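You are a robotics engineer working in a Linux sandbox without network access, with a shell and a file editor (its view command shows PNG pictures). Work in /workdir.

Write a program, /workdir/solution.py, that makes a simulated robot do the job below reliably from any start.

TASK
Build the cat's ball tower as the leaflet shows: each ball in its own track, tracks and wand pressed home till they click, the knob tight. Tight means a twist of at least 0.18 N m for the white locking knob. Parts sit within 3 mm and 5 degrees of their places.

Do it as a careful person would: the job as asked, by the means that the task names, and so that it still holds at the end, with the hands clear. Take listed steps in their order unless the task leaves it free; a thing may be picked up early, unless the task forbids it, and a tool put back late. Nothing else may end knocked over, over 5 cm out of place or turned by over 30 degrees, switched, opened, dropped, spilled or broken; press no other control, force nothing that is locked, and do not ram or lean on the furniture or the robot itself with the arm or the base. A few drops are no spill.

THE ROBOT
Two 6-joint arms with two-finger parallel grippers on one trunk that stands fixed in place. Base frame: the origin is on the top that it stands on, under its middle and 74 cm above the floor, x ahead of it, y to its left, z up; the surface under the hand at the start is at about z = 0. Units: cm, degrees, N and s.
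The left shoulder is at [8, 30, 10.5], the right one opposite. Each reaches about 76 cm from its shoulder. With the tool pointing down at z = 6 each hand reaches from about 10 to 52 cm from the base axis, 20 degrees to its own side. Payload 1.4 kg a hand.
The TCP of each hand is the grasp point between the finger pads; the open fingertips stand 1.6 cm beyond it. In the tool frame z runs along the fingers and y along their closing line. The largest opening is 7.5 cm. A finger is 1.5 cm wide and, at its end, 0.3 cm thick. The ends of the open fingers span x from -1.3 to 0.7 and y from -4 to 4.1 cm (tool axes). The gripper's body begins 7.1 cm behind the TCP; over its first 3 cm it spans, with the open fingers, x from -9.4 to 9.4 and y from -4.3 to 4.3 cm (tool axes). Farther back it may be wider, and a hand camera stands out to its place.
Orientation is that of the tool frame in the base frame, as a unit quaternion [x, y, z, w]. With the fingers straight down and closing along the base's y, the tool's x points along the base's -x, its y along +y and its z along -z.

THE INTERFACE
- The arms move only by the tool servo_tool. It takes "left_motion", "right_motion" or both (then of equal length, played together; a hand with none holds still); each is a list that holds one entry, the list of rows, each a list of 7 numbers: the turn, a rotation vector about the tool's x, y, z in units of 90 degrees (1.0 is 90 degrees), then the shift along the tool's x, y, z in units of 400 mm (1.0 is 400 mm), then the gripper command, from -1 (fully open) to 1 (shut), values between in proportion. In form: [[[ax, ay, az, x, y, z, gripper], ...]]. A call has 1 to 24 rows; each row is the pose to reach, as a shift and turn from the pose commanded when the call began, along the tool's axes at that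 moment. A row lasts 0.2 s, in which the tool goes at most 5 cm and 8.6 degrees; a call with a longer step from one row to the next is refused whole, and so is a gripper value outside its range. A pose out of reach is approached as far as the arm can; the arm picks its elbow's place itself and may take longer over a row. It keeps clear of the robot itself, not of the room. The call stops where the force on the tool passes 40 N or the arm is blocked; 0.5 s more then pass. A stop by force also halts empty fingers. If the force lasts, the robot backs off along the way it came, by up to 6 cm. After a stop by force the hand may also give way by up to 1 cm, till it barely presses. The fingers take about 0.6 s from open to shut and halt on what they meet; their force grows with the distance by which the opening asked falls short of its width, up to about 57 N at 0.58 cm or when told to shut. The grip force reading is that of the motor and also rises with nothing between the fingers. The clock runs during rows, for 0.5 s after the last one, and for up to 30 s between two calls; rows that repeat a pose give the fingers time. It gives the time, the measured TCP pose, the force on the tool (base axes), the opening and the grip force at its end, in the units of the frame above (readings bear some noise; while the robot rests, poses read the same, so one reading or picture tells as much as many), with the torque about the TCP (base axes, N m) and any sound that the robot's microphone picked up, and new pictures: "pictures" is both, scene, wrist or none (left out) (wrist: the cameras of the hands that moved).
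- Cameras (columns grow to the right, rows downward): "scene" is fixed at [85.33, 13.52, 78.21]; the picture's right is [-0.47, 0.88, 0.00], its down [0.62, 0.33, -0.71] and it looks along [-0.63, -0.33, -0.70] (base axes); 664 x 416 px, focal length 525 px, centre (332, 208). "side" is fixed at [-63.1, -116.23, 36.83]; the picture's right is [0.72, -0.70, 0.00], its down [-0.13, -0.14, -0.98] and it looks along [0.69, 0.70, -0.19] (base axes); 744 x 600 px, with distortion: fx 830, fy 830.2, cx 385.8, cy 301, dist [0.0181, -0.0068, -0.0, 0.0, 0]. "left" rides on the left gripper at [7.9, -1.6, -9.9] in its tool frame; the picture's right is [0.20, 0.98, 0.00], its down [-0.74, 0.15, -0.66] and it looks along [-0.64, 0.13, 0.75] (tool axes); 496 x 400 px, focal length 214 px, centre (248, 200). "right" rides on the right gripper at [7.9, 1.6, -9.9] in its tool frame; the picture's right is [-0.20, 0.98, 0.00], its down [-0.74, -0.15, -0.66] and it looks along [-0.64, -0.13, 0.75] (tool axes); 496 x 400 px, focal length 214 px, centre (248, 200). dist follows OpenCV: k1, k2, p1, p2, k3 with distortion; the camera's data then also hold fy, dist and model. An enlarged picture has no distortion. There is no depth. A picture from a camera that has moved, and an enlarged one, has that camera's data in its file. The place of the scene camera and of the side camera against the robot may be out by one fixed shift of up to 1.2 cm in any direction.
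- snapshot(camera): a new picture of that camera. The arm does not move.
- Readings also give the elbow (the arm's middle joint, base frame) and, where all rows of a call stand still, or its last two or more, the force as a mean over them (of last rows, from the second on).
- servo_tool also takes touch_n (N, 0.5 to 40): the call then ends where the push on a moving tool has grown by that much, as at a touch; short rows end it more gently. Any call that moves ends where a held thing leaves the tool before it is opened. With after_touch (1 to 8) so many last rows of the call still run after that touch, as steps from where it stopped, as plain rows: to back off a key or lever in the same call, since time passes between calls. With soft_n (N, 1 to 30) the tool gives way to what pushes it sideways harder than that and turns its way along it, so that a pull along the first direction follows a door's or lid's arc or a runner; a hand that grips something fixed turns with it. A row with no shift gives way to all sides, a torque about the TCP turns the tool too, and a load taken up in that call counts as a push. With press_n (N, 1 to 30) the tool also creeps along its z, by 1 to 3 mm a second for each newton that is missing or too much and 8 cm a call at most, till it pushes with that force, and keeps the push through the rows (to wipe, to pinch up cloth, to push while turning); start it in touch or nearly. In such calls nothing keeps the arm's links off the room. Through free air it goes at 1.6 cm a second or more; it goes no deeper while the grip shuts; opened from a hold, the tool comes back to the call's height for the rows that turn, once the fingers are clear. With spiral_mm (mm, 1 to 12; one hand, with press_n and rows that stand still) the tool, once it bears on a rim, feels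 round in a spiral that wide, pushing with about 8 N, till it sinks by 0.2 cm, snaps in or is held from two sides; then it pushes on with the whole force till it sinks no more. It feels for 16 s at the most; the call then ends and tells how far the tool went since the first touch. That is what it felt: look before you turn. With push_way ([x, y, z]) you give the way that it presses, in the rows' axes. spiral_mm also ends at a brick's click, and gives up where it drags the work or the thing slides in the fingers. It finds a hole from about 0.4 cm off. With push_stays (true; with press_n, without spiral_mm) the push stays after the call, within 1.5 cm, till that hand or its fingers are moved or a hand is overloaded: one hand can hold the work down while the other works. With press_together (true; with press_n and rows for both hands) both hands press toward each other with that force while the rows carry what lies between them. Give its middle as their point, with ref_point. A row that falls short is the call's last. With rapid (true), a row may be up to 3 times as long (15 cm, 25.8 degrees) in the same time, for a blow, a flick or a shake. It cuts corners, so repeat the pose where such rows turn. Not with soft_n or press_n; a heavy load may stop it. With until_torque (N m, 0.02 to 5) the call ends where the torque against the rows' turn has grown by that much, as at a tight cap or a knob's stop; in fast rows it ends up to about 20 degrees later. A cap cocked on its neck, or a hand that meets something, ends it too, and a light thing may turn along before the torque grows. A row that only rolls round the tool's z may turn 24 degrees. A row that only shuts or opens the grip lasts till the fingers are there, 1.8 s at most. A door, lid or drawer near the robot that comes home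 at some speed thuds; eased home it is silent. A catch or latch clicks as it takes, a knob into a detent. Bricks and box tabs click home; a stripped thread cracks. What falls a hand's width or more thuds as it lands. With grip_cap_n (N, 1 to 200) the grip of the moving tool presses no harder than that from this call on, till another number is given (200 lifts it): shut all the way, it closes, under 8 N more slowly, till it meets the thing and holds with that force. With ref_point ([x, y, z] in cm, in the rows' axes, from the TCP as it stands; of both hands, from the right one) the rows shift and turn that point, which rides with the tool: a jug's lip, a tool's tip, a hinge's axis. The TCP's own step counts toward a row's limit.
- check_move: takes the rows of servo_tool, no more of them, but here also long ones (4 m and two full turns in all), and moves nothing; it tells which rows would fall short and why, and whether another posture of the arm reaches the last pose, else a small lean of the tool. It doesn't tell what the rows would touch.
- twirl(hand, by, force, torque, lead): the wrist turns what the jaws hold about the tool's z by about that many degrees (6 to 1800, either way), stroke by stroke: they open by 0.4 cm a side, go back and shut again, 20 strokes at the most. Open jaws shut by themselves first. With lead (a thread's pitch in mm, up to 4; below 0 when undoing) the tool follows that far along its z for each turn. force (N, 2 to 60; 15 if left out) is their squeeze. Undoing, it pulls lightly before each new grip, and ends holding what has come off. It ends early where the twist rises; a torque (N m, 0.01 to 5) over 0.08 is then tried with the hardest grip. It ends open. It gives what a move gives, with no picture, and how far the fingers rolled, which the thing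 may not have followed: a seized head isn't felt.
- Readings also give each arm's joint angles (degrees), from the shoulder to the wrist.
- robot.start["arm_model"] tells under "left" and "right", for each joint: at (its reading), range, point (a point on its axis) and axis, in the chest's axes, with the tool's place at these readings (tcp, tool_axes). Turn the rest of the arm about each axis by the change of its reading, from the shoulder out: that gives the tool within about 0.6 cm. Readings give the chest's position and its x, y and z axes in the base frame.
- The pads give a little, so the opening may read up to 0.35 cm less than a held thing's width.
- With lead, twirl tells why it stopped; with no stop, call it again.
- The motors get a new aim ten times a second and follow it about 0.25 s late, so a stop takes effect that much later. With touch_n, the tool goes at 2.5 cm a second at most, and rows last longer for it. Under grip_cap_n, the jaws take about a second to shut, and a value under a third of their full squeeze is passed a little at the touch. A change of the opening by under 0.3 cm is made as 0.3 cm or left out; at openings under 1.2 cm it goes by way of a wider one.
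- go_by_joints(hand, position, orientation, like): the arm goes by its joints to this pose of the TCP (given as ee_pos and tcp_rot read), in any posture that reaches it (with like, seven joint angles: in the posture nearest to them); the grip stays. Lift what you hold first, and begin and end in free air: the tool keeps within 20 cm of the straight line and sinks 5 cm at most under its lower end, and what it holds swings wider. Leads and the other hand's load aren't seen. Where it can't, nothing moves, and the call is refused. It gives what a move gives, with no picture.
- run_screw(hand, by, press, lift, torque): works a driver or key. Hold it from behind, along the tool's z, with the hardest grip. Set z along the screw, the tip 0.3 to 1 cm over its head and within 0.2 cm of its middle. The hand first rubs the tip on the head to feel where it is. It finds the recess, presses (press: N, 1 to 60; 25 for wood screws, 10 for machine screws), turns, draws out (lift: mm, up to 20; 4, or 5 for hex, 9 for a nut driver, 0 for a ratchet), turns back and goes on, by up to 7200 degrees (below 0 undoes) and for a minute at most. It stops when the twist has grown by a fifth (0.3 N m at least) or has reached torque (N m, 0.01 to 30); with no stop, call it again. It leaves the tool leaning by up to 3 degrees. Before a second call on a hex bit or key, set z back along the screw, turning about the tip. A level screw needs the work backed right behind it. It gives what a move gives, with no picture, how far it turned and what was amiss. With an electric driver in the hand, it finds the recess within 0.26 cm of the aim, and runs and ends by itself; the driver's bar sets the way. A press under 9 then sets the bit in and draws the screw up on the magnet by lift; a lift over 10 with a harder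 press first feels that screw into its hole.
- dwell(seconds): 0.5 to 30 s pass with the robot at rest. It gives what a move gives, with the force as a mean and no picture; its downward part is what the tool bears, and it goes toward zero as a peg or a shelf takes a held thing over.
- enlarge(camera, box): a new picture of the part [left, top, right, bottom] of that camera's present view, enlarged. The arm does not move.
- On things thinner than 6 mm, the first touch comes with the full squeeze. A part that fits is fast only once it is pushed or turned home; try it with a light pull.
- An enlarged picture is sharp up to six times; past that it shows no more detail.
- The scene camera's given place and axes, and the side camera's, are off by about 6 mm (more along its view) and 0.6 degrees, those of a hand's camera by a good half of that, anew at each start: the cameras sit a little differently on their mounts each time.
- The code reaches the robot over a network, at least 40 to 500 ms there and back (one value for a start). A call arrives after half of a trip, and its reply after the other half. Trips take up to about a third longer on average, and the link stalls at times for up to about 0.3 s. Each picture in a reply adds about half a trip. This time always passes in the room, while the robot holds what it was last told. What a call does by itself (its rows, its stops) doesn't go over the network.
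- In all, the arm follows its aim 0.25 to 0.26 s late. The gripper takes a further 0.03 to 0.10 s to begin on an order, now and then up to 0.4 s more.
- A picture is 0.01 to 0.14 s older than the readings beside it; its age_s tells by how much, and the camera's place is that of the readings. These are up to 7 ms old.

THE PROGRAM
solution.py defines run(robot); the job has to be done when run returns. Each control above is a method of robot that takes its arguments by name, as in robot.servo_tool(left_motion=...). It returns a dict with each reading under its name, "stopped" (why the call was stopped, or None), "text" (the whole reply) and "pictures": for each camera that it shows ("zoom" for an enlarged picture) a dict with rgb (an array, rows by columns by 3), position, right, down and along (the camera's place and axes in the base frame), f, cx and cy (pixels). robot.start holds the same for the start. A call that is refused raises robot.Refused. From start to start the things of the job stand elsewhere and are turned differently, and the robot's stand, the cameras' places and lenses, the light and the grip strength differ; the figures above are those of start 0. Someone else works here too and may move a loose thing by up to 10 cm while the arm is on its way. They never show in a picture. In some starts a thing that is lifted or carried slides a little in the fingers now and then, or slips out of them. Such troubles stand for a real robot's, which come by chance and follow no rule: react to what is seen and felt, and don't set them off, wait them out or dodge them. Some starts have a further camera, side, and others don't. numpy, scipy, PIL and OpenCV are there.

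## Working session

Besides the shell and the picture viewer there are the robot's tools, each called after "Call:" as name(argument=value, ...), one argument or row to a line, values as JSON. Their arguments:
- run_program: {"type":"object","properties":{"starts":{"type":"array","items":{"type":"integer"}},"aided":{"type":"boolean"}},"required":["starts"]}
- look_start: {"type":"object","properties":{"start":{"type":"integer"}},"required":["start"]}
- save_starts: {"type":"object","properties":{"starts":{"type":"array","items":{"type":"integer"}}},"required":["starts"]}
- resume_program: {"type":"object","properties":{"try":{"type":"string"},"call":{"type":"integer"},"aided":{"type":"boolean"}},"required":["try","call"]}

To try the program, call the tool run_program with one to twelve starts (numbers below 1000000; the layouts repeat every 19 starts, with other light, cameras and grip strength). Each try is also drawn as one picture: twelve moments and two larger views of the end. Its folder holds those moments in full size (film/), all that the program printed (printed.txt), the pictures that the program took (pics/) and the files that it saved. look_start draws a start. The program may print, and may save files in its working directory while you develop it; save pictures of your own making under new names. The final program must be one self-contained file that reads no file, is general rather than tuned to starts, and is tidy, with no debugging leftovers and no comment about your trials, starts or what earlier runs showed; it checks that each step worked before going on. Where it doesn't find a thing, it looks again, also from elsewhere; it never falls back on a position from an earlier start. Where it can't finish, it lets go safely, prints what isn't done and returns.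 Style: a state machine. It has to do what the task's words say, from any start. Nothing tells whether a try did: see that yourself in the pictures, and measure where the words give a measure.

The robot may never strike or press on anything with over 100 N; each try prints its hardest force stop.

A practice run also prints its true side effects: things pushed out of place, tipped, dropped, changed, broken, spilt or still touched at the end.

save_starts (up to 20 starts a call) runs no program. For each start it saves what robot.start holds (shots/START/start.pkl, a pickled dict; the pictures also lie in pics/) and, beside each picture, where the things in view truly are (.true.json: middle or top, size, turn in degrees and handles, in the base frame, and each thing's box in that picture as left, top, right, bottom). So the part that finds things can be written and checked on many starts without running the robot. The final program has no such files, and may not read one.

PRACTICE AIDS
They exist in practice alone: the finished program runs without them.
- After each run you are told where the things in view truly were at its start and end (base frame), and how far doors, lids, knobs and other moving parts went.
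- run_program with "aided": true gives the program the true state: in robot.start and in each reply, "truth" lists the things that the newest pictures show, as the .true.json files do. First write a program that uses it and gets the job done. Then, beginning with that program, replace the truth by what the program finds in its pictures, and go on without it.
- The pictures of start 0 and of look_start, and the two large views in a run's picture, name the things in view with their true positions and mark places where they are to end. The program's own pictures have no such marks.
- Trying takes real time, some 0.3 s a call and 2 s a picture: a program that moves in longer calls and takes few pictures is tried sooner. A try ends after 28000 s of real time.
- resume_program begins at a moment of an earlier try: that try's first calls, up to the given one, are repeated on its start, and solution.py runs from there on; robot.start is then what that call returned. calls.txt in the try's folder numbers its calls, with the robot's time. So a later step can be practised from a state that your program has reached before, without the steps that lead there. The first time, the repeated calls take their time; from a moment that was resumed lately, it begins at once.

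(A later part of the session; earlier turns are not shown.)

View /workdir/runs/041_start9019/film.png

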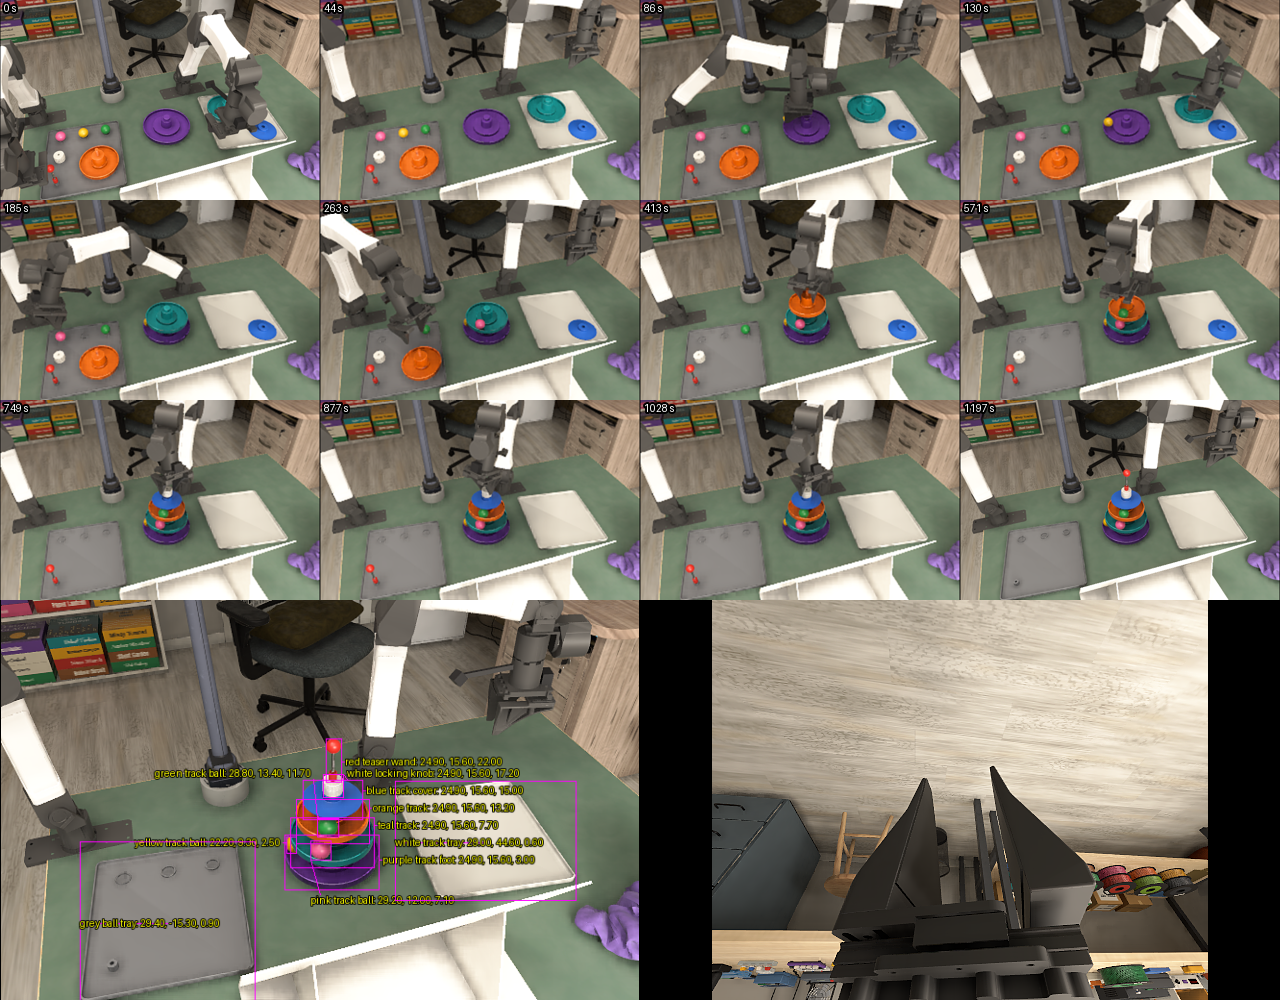

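```bash
cd /workdir; grep -n -i -E "thud|click|left the|slid|slip|leaves" runs/041_start9019/calls.txt | cut -c1-260 | head -30; head -5 runs/041_start9019/calls.txt | cut -c1-300; ls runs/041_start9019/pics | wc -l
```

```text
1 4.7 s servo_tool
2 4.8 s snapshot
3 7.3 s servo_tool
4 7.4 s snapshot
5 9.9 s servo_tool
318
```

```bash
cd /workdir; sed -n '/^class Job/,$p' solution.py
```

```text
class Job:
    def __init__(self, robot):
        self.robot = robot
        self.arms = {hand: Arm(robot, hand) for hand in HANDS}
        self.arm = self.arms["right"]
        self.places, self.hints, self.built = {}, {}, []
        self.name = self.held = self.origin = self.fastened = self.site = None
        self.lean = self.twist = self.nearer = 0.0
        self.aim, self.tried, self.barred, self.torques = np.zeros(3), [], [], []
        self.rigour, self.setbacks = dict.fromkeys(SHAPES, 1.0), Counter()

    def run(self):
        state = "survey"
        while state != "done":
            state = self.step(state)

    def step(self, state):
        try:
            return getattr(self, state)()
        except (Trouble, self.robot.Refused) as trouble:
            print(f"{state}: {trouble}")
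            self.setbacks[self.name] += 1
            if state == "give_up":
                return "done"
            return getattr(trouble, "state", "let_go") if self.setbacks[self.name] <= MOST_SETBACKS else "give_up"

    # -- the scene

    def shapes(self, name):
        """A thing's shapes; the foot carries all that is built on it."""
        return stack(self.built) if name == "foot" else SHAPES[name]

    def top(self, name):
        return max(shape.top for shape in self.shapes(name))

    def floor(self, name):
        return {"foot": 0.0, "wand": TRAY_FLOOR + 0.3}.get(name, TRAY_FLOOR)

    def missing(self):
        in_hand = [self.name] if self.held is not None else []
        return [name for name in ("foot", *PARTS) if name not in (*self.places, *self.built, *in_hand)]

    def miss(self, name, reason, state):
        """A thing may just be hard to see in this light, so less is asked of its fits each time that it is missed."""
        self.rigour[name] = max(0.8 * self.rigour[name], 0.5)
        return Trouble(f"the {name} {reason}", state)

    def lose(self, name):
        self.hints[name] = [self.places.pop(name)]
        return self.miss(name, "is not where it was", "search")

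    def doubt_places(self):
        """After a knock or a fall any thing may have moved, so each is to be found again."""
        self.hints.update({name: [place] for name, place in self.places.items()})
        self.places.clear()

    def lies_home(self, place):
        """Whether the part, seen at that place, is in its channel or on its seat."""
        offset = place - self.places["foot"] - PARTS[self.name].level * UP
        return abs(np.hypot(*offset[:2]) - CHANNELS.get(self.name, 0.0)) < 1.2 and abs(offset[2]) < 0.9

    def look(self, arm, points=None):
        """A picture in which what the hand holds counts as hiding the rest."""
        picture = arm.look(points)
        if self.held is not None and arm is self.arm:
            self.hide_part(picture, picture.tool @ self.held, 0.4)
        return picture

    def hide_part(self, picture, frame, margin):
        picture.hide(picture.shape_mask(SHAPES[self.name], frame), margin * picture.scale(frame[:3, 3]))

    def seek(self, picture, name, near=None, within=0.0):
        """Scores and rough places for the thing, from its colour alone, best first: on the table, or near a place."""
        area, floor = (TABLE, self.floor(name)) if near is None else ([(middle - within, middle + within) for middle in near[:2]], near[2])
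        shapes = self.shapes(name)
        marks = [shape for shape in shapes if shape.radius > 5][-2:] or shapes[-1:]
        return sorted((found for mark in marks for found in search(picture, mark, floor, area)), key=lambda found: -found[0])

    def seek_on_tower(self, picture):
        return self.seek(picture, self.name, self.places["foot"] + PARTS[self.name].level * UP, CHANNELS.get(self.name, 0.0) + 2)

    def measure(self, arm, picture, name, rough, spread=None, tiers=(0, 3)):
        """The thing's place from the edges of some of its tiers, or None. Large things also show the arm its errors."""
        shapes, riders = self.shapes(name)[slice(*tiers)], self.shapes(name)[tiers[1]:]
        large = shapes[0].radius > 5
        fit = Fit(picture, shapes, pose(None, rough), spread or ((1.0, 0.7, 2 * DEG) if large else (1.0, 0.3, 0.3 * DEG)), riders)
        support, colour = (0.43, 0.55) if not large else (0.29, 0.42) if name == "foot" else (0.37, 0.55)
        match = min(fit.support / support, fit.colour / np.interp(fit.support, (0.5, 0.8), (colour, 0.28)), 0.25 / fit.doubt)
        if match < (self.rigour[name] if name in self.places else 1.0):
            return None
        seen = inverse(picture.camera) @ fit.frame
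        if large and spread is None and fit.tilt_doubt < 0.45 * DEG and fit.support > 0.42:
            arm.learn(fit, self.floor(name), name == "foot")
        height = self.top(name) if name == "foot" else PARTS[name].height
        return carry(picture.camera @ seen, height * UP) - height * UP

    def measure_tower(self, arm, picture, rough, spread=None):
        """The foot's place, or None. Once the knob is on, the cover and the knob stand for the tower."""
        if "knob" not in self.built:
            return self.measure(arm, picture, "foot", rough, spread)
        by_cover = self.measure(arm, picture, "foot", rough, None, (3, 4))
        by_knob = self.measure(arm, picture, "foot", rough if by_cover is None else by_cover, None, (4, 5))
        return by_cover if by_knob is None else by_knob

    def sight(self, arm, name, guess):
        """The thing's place from an enlarged picture of where it is thought to be, or None."""
        picture = self.look(arm, cage(self.shapes(name), pose(None, guess), 1.5))
        score, rough = self.seek(picture, name, guess, 2.0)[0]
        trials = [(rough, None), (guess, None), (rough, ASKEW)] if score > 0.3 and name != "knob" else [(guess, None)]
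        for start, spread in trials:
            place = self.measure_tower(arm, picture, start, spread) if name == "foot" else self.measure(arm, picture, name, start, spread)
            if place is not None:
                return place
        return None

    def confirm(self, arm, name):
        """Measures a thing anew where it was last seen."""
        place = self.sight(arm, name, self.places[name])
        if place is None:
            raise self.lose(name)
        self.places[name] = place

    def view_part(self, frame):
        """The fit of the part, thought to be at that pose, and a picture that also shows the tower."""
        tower, part = self.shapes("foot"), cage(SHAPES[self.name], frame, 0.8)
        marks = tower[3:] if self.name == "wand" else tower[max(len(tower) - 2, 0):]
        picture = self.arm.look(np.vstack([part, cage(marks, pose(None, self.places["foot"]), 0.6)]))
        fit = self.fit_part(self.arm.look(part) if self.name == "knob" else picture, frame)
        self.hide_part(picture, fit.frame, 0.2)
        return fit, picture

    def view_tower(self, picture):
        """Measures the tower, unless the part hides it."""
        if self.name == "teal track" and picture.area_in_view(self.shapes("foot"), self.places["foot"]) < LEAST_VIEW:
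            return
        for spread in (LEVEL, None) if "track" in self.name else (None,):
            place = self.measure_tower(self.arm, picture, self.places["foot"], spread)
            if place is not None:
                self.places["foot"] = place
                return
        raise self.lose("foot")

    def compare(self, frame):
        """Measures the part, thought to be at that pose, and the tower. Gives the part's true pose and the fit's support."""
        fit, picture = self.view_part(frame)
        seen = inverse(fit.picture.tool) @ fit.frame
        self.view_tower(picture)
        return picture.tool @ seen, fit.support

    def fit_part(self, picture, frame):
        """The part's fit near that pose. Where that is poor, a held part may have swung between the pads."""
        fits, pads = [], picture.tool @ pose(None, PARTS[self.name].pad)
        swings = self.held is not None and self.name not in CHANNELS
        for angle in np.radians([0, 6, -6, 13, -13, 21, -21] if swings else [0]):
            guess = pads @ pose(about(1, angle)) @ inverse(pads) @ frame
            fits.append(Fit(picture, SHAPES[self.name], guess, (0.4, 0.4, 0.1 * DEG if self.name in CHANNELS else 2 * DEG)))
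            if fits[-1].support > (0.48 if SHAPES[self.name][0].radius > 5 else 0.6):
                break
        return max(fits, key=lambda fit: fit.support)

    def inspect(self):
        """Measures the held part and the tower. Gives the part's offset from its seat."""
        self.check_hold()
        fit, picture = self.view_part(self.arm.frame @ self.held)
        if fit.support > (0.45 if self.name in CHANNELS else 0.25 * self.rigour[self.name]):
            self.held = inverse(self.arm.frame) @ shifted(fit.frame, self.nearer * self.sight_line(fit.frame))
        elif self.name not in CHANNELS:
            raise self.miss(self.name, "is not seen in the fingers", "let_go")
        self.view_tower(picture)
        return carry(self.arm.frame, self.held[:3, 3]) - self.seat(self.arm, self.name)

    def sight_line(self, frame):
        return unit((self.arm.frame @ self.arm.mount)[:3, 3] - frame[:3, 3])

    def holding(self):
        return -0.55 < self.arm.gap - PARTS[self.name].width < 0.25

    def check_hold(self):
        if not self.holding():
            raise Trouble(f"the {self.name} is not in the fingers", "let_go")

    # -- getting about

    def envelope(self, arm, frame):
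        points = HAND_POINTS
        if self.held is not None and arm is self.arm:
            lowest = shifted(self.held, (0, 0, PARTS[self.name].slip))
            points = np.vstack([points, cage(SHAPES[self.name], lowest)[::2], lowest[:3, 3]])
        return carry(frame, points)

    def obstructed(self, points, margin, spare=()):
        return any(collides(points, self.shapes(name), place, margin) for name, place in self.places.items() if name not in spare)

    def over_tower(self, points):
        """Whether the points clear the tower, even if it has been pushed a good way or bears the missing part."""
        tower = stack(self.built + [name for name in self.missing() if name == self.name])
        if "foot" in self.places:
            return not collides(points, tower, self.places["foot"], 8.0)
        return points[:, 2].min() > tower[-1].top + 1.2

    def travel(self, arm, goal, **options):
        """Up, over everything, and down to the goal. Tells whether the hand has come there."""
        start = arm.frame
        if np.linalg.norm(start[:2, 3] - goal[:2, 3]) < 2.5 and angle_between(start[:3, 2], goal[:3, 2]) < 12 * DEG:
            return arm.reach(arm.line(start, goal, 1.5), **options)
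        for height in max(start[2, 3], goal[2, 3]) + np.arange(0, 30, 1.5):
            tops = [arm.leaned(shifted(frame, (height - frame[2, 3]) * UP)) for frame in (start, goal)]
            across = arm.line(*tops, 2.5)
            swept = np.vstack([self.envelope(arm, frame) for frame in [tops[0], *across]])
            if swept[:, 2].min() > LOOSE_TOP + 0.8 and self.over_tower(swept):
                across = [arm.leaned(frame) for frame in across]
                return arm.reach(arm.line(start, tops[0], 1.8) + across + arm.line(tops[1], goal, 1.8), **options)
        raise Trouble("there is no clear way for the hand", "give_up")

    def lookout(self, arm, position, twist=0.0):
        """A pose to look from, over that position and clear of all things."""
        frame = arm.link.aimed(np.r_[position[:2], 16.5], 4 * DEG, twist)
        while not (self.envelope(arm, frame)[:, 2].min() > LOOSE_TOP + 0.8 and self.over_tower(self.envelope(arm, frame))):
            frame = shifted(frame, UP)
        return arm.leaned(frame)

    def vantage(self, place):
        """The hand and the lookout that have the best view of a place; a free hand sees more."""
        options = []
        for arm in self.arms.values():
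            for twist in np.radians([0, 45, -45, 90, -90]):
                for back in (2, 7, 13, 20, 28):
                    position = place - ring_points(back, 0.0, arm.link.heading(place) + twist)
                    if 13 < arm.link.radius(position) < 44 and position[0] < TABLE[0][1] - 4:
                        facing = arm.link.heading(place) + twist - arm.link.heading(position)
                        frame = self.lookout(arm, position, facing)
                        ray = carry(inverse(frame @ arm.mount), place)
                        cost = angle_between(ray, (0, -0.35, 1)) / DEG + np.linalg.norm(ray) + abs(facing) / DEG / 12
                        if arm.ease(frame) > 0:
                            options.append((cost + 15 * (self.held is not None and arm is self.arm), len(options), arm, frame))
        return min(options)[2:] if options else None

    def park(self, arm):
        goal = self.lookout(arm, arm.link.point((70 if arm.hand == "left" else -70) * DEG, 25, 0))
        if np.linalg.norm(arm.frame[:3, 3] - goal[:3, 3]) > 4:
            self.travel(arm, goal)

    def make_room(self, arm):
        for other in self.arms.values():
            if other is not arm:
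                self.park(other)

    # -- planning

    def hold_pose(self, arm, name, place, lean, twist=0.0):
        """The tool's pose when it holds the part upright with its underside at that place."""
        part = PARTS[name]
        return arm.link.aimed(place + part.height * UP, lean, twist) @ pose(None, -np.array(part.pad))

    def seat(self, arm, name):
        """Where the part's underside is to end. A ball goes to the near side of its channel if there is room for the hand."""
        foot = self.places["foot"]
        side = np.pi if arm.link.radius(self.site) > 27 else 0.0
        return foot + PARTS[name].level * UP + ring_points(CHANNELS.get(name, 0.0), 0.0, arm.link.heading(foot) + side)

    def upright_at(self, place):
        """The tool's pose that holds the part upright at that place, as it now sits in the fingers."""
        rotation = self.hold_pose(self.arm, self.name, place, self.lean, self.twist)[:3, :3]
        if self.name not in CHANNELS:
            rotation = swing(rotation @ self.held[:3, 2], UP) @ rotation
        return pose(rotation, place - rotation @ self.held[:3, 3])

    def over_seat(self, lift):
        return self.upright_at(self.seat(self.arm, self.name) + self.aim + lift * UP)

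    def approach_height(self, name):
        """How far over its grip the hand is clear of the part."""
        return self.top(name) - PARTS[name].height + 2.2

    def entry_height(self, name):
        """How far over its seat the part first touches the tower."""
        return 1.2 if name in CHANNELS else self.top("foot") - PARTS[name].level

    def seat_ease(self, arm, lean):
        """How easily the hand, leaning so, brings the part to its seat and pushes it home."""
        seated = self.hold_pose(arm, self.name, self.seat(arm, self.name), lean)
        q = arm.solve(seated)
< truncated lines 283-380 >
...name in self.missing():
                on_tower = self.seek_on_tower(picture)[:1] if name == self.name and "foot" in self.places else []
                for score, rough in on_tower + self.seek(picture, name):
                    if name not in self.places and score > 0.33 and np.linalg.norm(rough - picture.camera[:3, 3]) < 45:
                        place = self.sight(arm, name, rough)
                        if place is not None:
                            self.places[name] = place
        for name in {"foot", self.name} & set(self.missing()):
            raise Trouble(f"the {name} can't be found", "give_up")
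        return "choose" if self.held is None else "carry_over"

    # -- states: fetching a part

    def choose(self):
        self.name = next((name for name in PARTS if name not in self.built), None)
        if self.name is None:
            return "finish"
        if {"foot", self.name} & set(self.missing()):
            return "search"
        if not self.lies_home(self.places[self.name]):
            self.fastened = None
        elif self.name in CHANNELS or self.fastened == self.name and (self.name != "knob" or self.knob_tight()):
            del self.places[self.name]
            self.built.append(self.name)
            return "choose"
        if self.site is None:
            self.note_site(self.places["foot"])
        plan = self.plan(self.name)
        if self.displaced() and (plan is None or plan.ease < 1.5):
            raise Trouble("the tower has been moved out of easy reach", "move_tower")
        if plan is None:
            raise Trouble(f"no hand can bring the {self.name} to the tower", "give_up")
        self.adopt(plan)
        return "approach"

    def note_site(self, foot):
        """The tower's site is where the foot first stood, but not too near an arm's base."""
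        link = min((arm.link for arm in self.arms.values()), key=lambda link: link.radius(foot))
        self.site = link.point(link.heading(foot), max(link.radius(foot), LEAST_RADIUS), 0.0)

    def adopt(self, plan):
        self.arm, self.lean, self.twist, self.aim = self.arms[plan.hand], plan.lean, plan.twist, np.zeros(3)
        self.make_room(self.arm)
        return self.arm

    def move_tower(self):
        """Lifts the tower by its top, if that is fast, and sets it on its site. The foot's hub is like the teal track's."""
        name = next((name for name in self.built[::-1] if name not in CHANNELS), "teal track")
        level, clear = PARTS[name].level if name in self.built else 0.3, self.approach_height(name)
        plan = self.plan_move(name, level)
        if plan is None or name == "cover":
            self.site = self.places["foot"]
            raise Trouble("the tower has to stay where it is", "choose")
        arm = self.adopt(plan)
        for lift in (clear + 3, clear, 0.0):
            goal = self.hold_pose(arm, name, self.places["foot"] + (level + lift) * UP, self.lean, self.twist)
            if lift > clear:
                self.travel(arm, arm.leaned(goal), opening=PARTS[name].width + 2.6)
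            elif not arm.settle(goal, 0.8, 0.3):
                arm.rise(clear + 3 - lift)
                raise Trouble("something is in the way to the tower", "choose")
            if lift:
                self.confirm(arm, "foot")
        arm.grip(0.0, 6, grip_cap_n=PARTS[name].squeeze)
        way = (self.site - self.places["foot"]) * [1, 1, 0]
        for shift in (2 * UP, way + 2 * UP, way + 0.5 * UP):
            arm.settle(shifted(goal, shift), 0.6, 0.4)
        arm.go(shifted(goal, way - 0.5 * UP), 0.3, touching=True)
        arm.grip(PARTS[name].width + 2.0)
        arm.rise(clear + 1)
        self.places["foot"] = self.site
        self.confirm(arm, "foot")
        self.site = self.places["foot"]
        return "choose"

    def approach(self):
        """Comes down over the part in stages, looking at each."""
        arm, name = self.arm, self.name
        opening = min(PARTS[name].width + 2.6, WIDE_OPEN)
        clear = self.approach_height(name)
        for lift, tolerance in ((clear + 3, 3.5), (clear, 0.8), (0.0, 0.6)):
            last = self.places[name]
            goal = shifted(self.hold_pose(arm, name, last, self.lean, self.twist), lift * UP)
            if lift > clear:
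                self.travel(arm, arm.leaned(goal), opening=opening)
            elif not arm.settle(goal, 0.8, 0.2):
                self.barred.append((name, goal[:3, 1]))
                arm.rise(clear + 3 - lift)
                self.doubt_places()
                raise Trouble(f"something is in the way to the {name}", "search")
            place = self.sight(arm, name, last)
            if place is None:
                arm.rise(clear + 3 - lift)
                raise self.lose(name)
            self.places[name] = place
            if np.linalg.norm(place[:2] - last[:2]) > tolerance / self.rigour[name]:
                arm.rise(clear + 3 - lift)
                raise self.miss(name, "has moved", "choose")
        return "grasp"

    def grasp(self):
        arm, name = self.arm, self.name
        self.origin, self.nearer, self.tried = self.places.pop(name), 0.0, []
        self.take(self.origin)
        if self.fastened == name:
            return "regrip_knob"
        arm.go(shifted(arm.frame, 2.5 * UP), 0.7)
        self.check_hold()
        self.twist = self.sweep(arm, self.lean)[1] if name == "knob" else 0.0
        return "carry_over"

    def take(self, place):
        """Shuts the fingers on the part, which stands between them at that place."""
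        arm, part = self.arm, PARTS[self.name]
        goal = self.hold_pose(arm, self.name, place, self.lean, self.twist)
        if np.linalg.norm(goal[:3, 3] - arm.frame[:3, 3]) > 0.15:
            arm.settle(goal, 0.5, 0.15)
        self.held = inverse(arm.frame) @ pose(None, place)
        self.held[1, 3] -= carry(self.held, part.height * UP)[1]
        arm.grip(0.0, 6, grip_cap_n=part.squeeze)
        if not self.holding():
            self.barred.append((self.name, goal[:3, 1]))
            raise Trouble(f"the fingers have missed the {self.name}", "let_go")

    def carry_over(self):
        """Brings the part over its seat. From there the teal track may hide the foot, so that is first seen from the side."""
        arm, part = self.arm, PARTS[self.name]
        if self.displaced() and self.seat_ease(arm, self.lean) < 0.5:
            raise Trouble(f"the {self.name} can't be brought to the moved tower in this grip", "let_go")
        self.make_room(arm)
        if self.name == "teal track":
            above = self.over_seat(LOOSE_TOP + part.slip - part.level)
            self.travel(arm, arm.leaned(shifted(above, 4.0 * above[:3, 1])))
            self.inspect()
        self.travel(arm, arm.leaned(self.over_seat(self.top("foot") + max(part.slip + 1.0, 2.0) - part.level)))
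        if np.hypot(*self.inspect()[:2]) > 2.5:
            raise Trouble(f"the {self.name} is not yet over its seat", "carry_over")
        return "align"

    def align(self):
        entry, self.aim = self.entry_height(self.name), self.likely_seat()
        for lift in (1.0, 0.45, 0.35, 0.35):
            self.arm.settle(self.over_seat(entry + lift), 0.5, 0.12)
            if np.hypot(*(self.inspect() - self.aim)[:2]) < (0.3 if self.name in CHANNELS else 0.18) and lift < 1:
                break
        return "lay_ball" if self.name in CHANNELS else "insert"

    # -- states: putting it in

    def lower(self, lift, pace):
        self.arm.go(self.over_seat(lift), pace, touching=True)
        self.check_hold()

    def retry(self, reason):
        """Lifts the part off the tower again."""
        self.arm.settle(self.over_seat(self.entry_height(self.name) + 0.8), 0.4, 0.3)
        return Trouble(reason, "carry_over")

    def lay_ball(self):
        self.lower(0.4, 0.5)
        return "release"

    def likely_seat(self):
        """Where the seat most likely is, from where it is seen: each spot that was tried in vain counts against it."""
        spots = np.mgrid[-0.39:0.4:0.03, -0.39:0.4:0.03, 0:1].reshape(3, -1).T
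        chance = np.exp(-0.5 * (spots ** 2).sum(1) / 0.1 ** 2)
        for spot in self.tried:
            chance *= 1 - 0.6 * np.exp(-0.5 * ((spots - spot)[:, :2] ** 2).sum(1) / 0.07 ** 2)
        return spots[chance.argmax()]

    def insert(self):
        """Sets the part down lightly, again and again, till it drops into its seat. A drift on the way down is allowed for."""
        arm, part, entry, drift = self.arm, PARTS[self.name], self.entry_height(self.name), np.zeros(3)
        arm.heard.clear()
        for _ in range(16):
            self.lower(entry - part.drop - 0.35, 0.15)
            offset = self.inspect()
            frame = arm.frame @ self.held
            ray = self.sight_line(frame)
            if offset[2] - self.nearer * ray[2] < entry - part.drop and np.hypot(*offset[:2]) < 0.9:
                self.tried.append(offset)
                self.aim = np.clip(offset, -0.15, 0.15) * [1, 1, 0]
                return part.state
            drift[:2] += 0.3 * np.clip(offset - self.aim - drift, -0.3, 0.3)[:2]
            if self.name == "wand":
                # Its tip rests on the knob. That tells what a picture of so thin a thing tells badly: its distance.
                step = np.clip(self.nearer + 0.8 * (entry - offset[2]) / ray[2], -0.2, 0.5) - self.nearer
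                self.nearer, offset = self.nearer + step, offset + step * ray
                self.held = inverse(arm.frame) @ shifted(frame, step * ray)
            self.tried.append(offset)
            self.aim = self.likely_seat() - drift
            arm.settle(self.over_seat(entry + 0.35), 0.3, 0.1)
        raise self.retry(f"the {self.name} does not find its seat")

    def press_home(self):
        self.lower(-0.1, 0.15)
        if not self.arm.heard:
            self.arm.bear_down(PARTS[self.name].push + 10)
        if not any("snap" in sound or "click" in sound for sound in self.arm.heard):
            raise self.retry(f"the {self.name} did not click")
        return "release"

    def lay_cover(self):
        self.lower(-0.15, 0.25)
        if self.inspect()[2] > 0.3:
            raise self.retry("the cover does not lie on the track")
        self.arm.relax()
        return "release"

    def start_knob(self):
        self.torques = []
        self.stroke()
        offset = self.inspect()
        if offset[2] > 0.84 or np.hypot(*offset[:2]) > 0.3:
            raise self.retry("the knob has not taken the thread")
        self.note_fastened()
        return "regrip_knob"

    def knob_twist(self):
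        """The twist that the knob has stood: the torque over that of free turning, in the mean of the last two readings."""
        return np.mean(self.torques[-2:]) - np.median(self.torques) if len(self.torques) > 3 else 0.0

    def knob_tight(self):
        return self.knob_twist() >= TIGHT + TWIST_MARGIN

    def stroke(self):
        """Turns the knob clockwise as far as the hand can, or till it is tight, and holds the tower down meanwhile."""
        arm = self.arm
        frames = arm.orbit(carry(arm.frame, self.held[:3, 3]), self.sweep(arm, self.lean)[0] - self.twist, 3.5 * DEG)
        while frames and not self.knob_tight():
            count = 1 if self.knob_twist() > TIGHT / 3 else 3
            arm.follow(frames[:count], touching=True, force=9 + 20 * np.clip(self.knob_twist(), 0, 0.3))
            del frames[:count]
            self.torques.append(arm.moment[2])
        arm.relax()

    def regrip_knob(self):
        arm = self.arm
        height = carry(arm.frame, self.held[:3, 3])[2]
        self.open_hand(1.5)
        self.lean = next((lean for lean in np.radians(range(16, 41, 2)) if np.ptp(self.sweep(arm, lean)) > 95 * DEG), self.lean)
        self.twist = self.sweep(arm, self.lean)[1]
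        place = np.r_[self.places["foot"][:2], height]
        arm.go(self.hold_pose(arm, "knob", place, self.lean, self.twist), 3.0)
        frame, support = self.compare(pose(None, place))
        if support < 0.25 * self.rigour["knob"] or np.linalg.norm(frame[:2, 3] - self.places["foot"][:2]) > 0.4:
            raise self.miss("knob", "is not on its stud", "let_go")
        self.take(frame[:3, 3])
        return "screw_knob"

    def screw_knob(self):
        self.stroke()
        if self.knob_tight():
            print(f"The knob is tight: it stood {self.knob_twist():.2f} N m.")
            return "release"
        if len(self.torques) > 400:
            raise Trouble("the knob does not get tight", "give_up")
        return "regrip_knob"

    def note_fastened(self):
        self.fastened, self.hints[self.name] = self.name, [self.seat(self.arm, self.name)]

    def open_hand(self, play):
        self.held = None
        self.arm.grip(PARTS[self.name].width + play)

    def release(self):
        self.note_fastened()
        self.open_hand(0.8 if self.name in CHANNELS else 1.5)
        self.arm.rise(self.approach_height(self.name) + 1 if self.name in CHANNELS else 2.0)
        return "verify"

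    def in_place(self):
        arm, name, foot = self.arm, self.name, self.places["foot"]
        if name in CHANNELS:
            score, place = self.seek_on_tower(self.look(arm, cage(self.shapes("foot")[-1:], pose(None, foot), 1.0)))[0]
            return score > 0.35 and self.lies_home(place)
        frame, support = self.compare(pose(None, self.seat(arm, name)))
        misfit, ray = frame[:3, 3] - self.seat(arm, name), self.sight_line(frame)
        misfit -= 0.6 * (misfit @ ray) * ray
        return support > 0.25 and np.linalg.norm(misfit) < 0.35 and angle_between(frame[:3, 2], UP) < 4 * DEG

    def verify(self):
        if not self.in_place():
            raise Trouble(f"the {self.name} is not seen in its place", "search")
        self.built.append(self.name)
        return "choose"

    # -- states: ending

    def let_go(self):
        """Sets down what the hand still holds, and goes clear."""
        arm = self.arm
        if self.held is not None:
            if not self.holding():
                self.doubt_places()
            elif self.fastened != self.name:
                if not self.travel(arm, arm.leaned(self.upright_at(self.origin + 3 * UP))):
                    raise Trouble(f"the {self.name} can't be taken back", "let_go")
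                arm.go(self.upright_at(self.origin - 0.5 * UP), 0.3, touch_n=6)
            self.hints[self.name] = [carry(arm.frame, self.held[:3, 3]) * [1, 1, 0], self.origin]
            self.open_hand(1.5)
        arm.rise(4.0)
        return "choose"

    def finish(self):
        for arm in self.arms.values():
            self.park(arm)
        print("The ball tower is built.")
        return "done"

    def give_up(self):
        print("Not done:", ", ".join(name for name in PARTS if name not in self.built))
        self.let_go()
        for arm in self.arms.values():
            self.park(arm)
        return "done"


def run(robot):
    Job(robot).run()
```

```bash
cd /workdir; cmp solution.py runs/041_start9019/solution.py && echo "tested file is the final file"; grep -n -E "open\(|pickle|truth|imwrite|\.save|np\.load|sleep" solution.py; python3 -m py_compile solution.py && echo compiles; grep -h -v -E "knob is tight|tower is built" runs/04[01]_*/printed.txt | sort | uniq -c; grep -h "knob is tight" runs/04[01]_*/printed.txt | sort | sed -n '1p;$p'
```

```text
tested file is the final file
compiles
      1 approach: the cover has moved
      1 approach: the cover is not where it was
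      2 approach: the orange track has moved
      1 approach: the teal track has moved
      1 carry_over: the orange track is not in the fingers
      2 insert: the foot is not where it was
      1 verify: the yellow ball is not seen in its place
The knob is tight: it stood 0.33 N m.
The knob is tight: it stood 0.45 N m.
```

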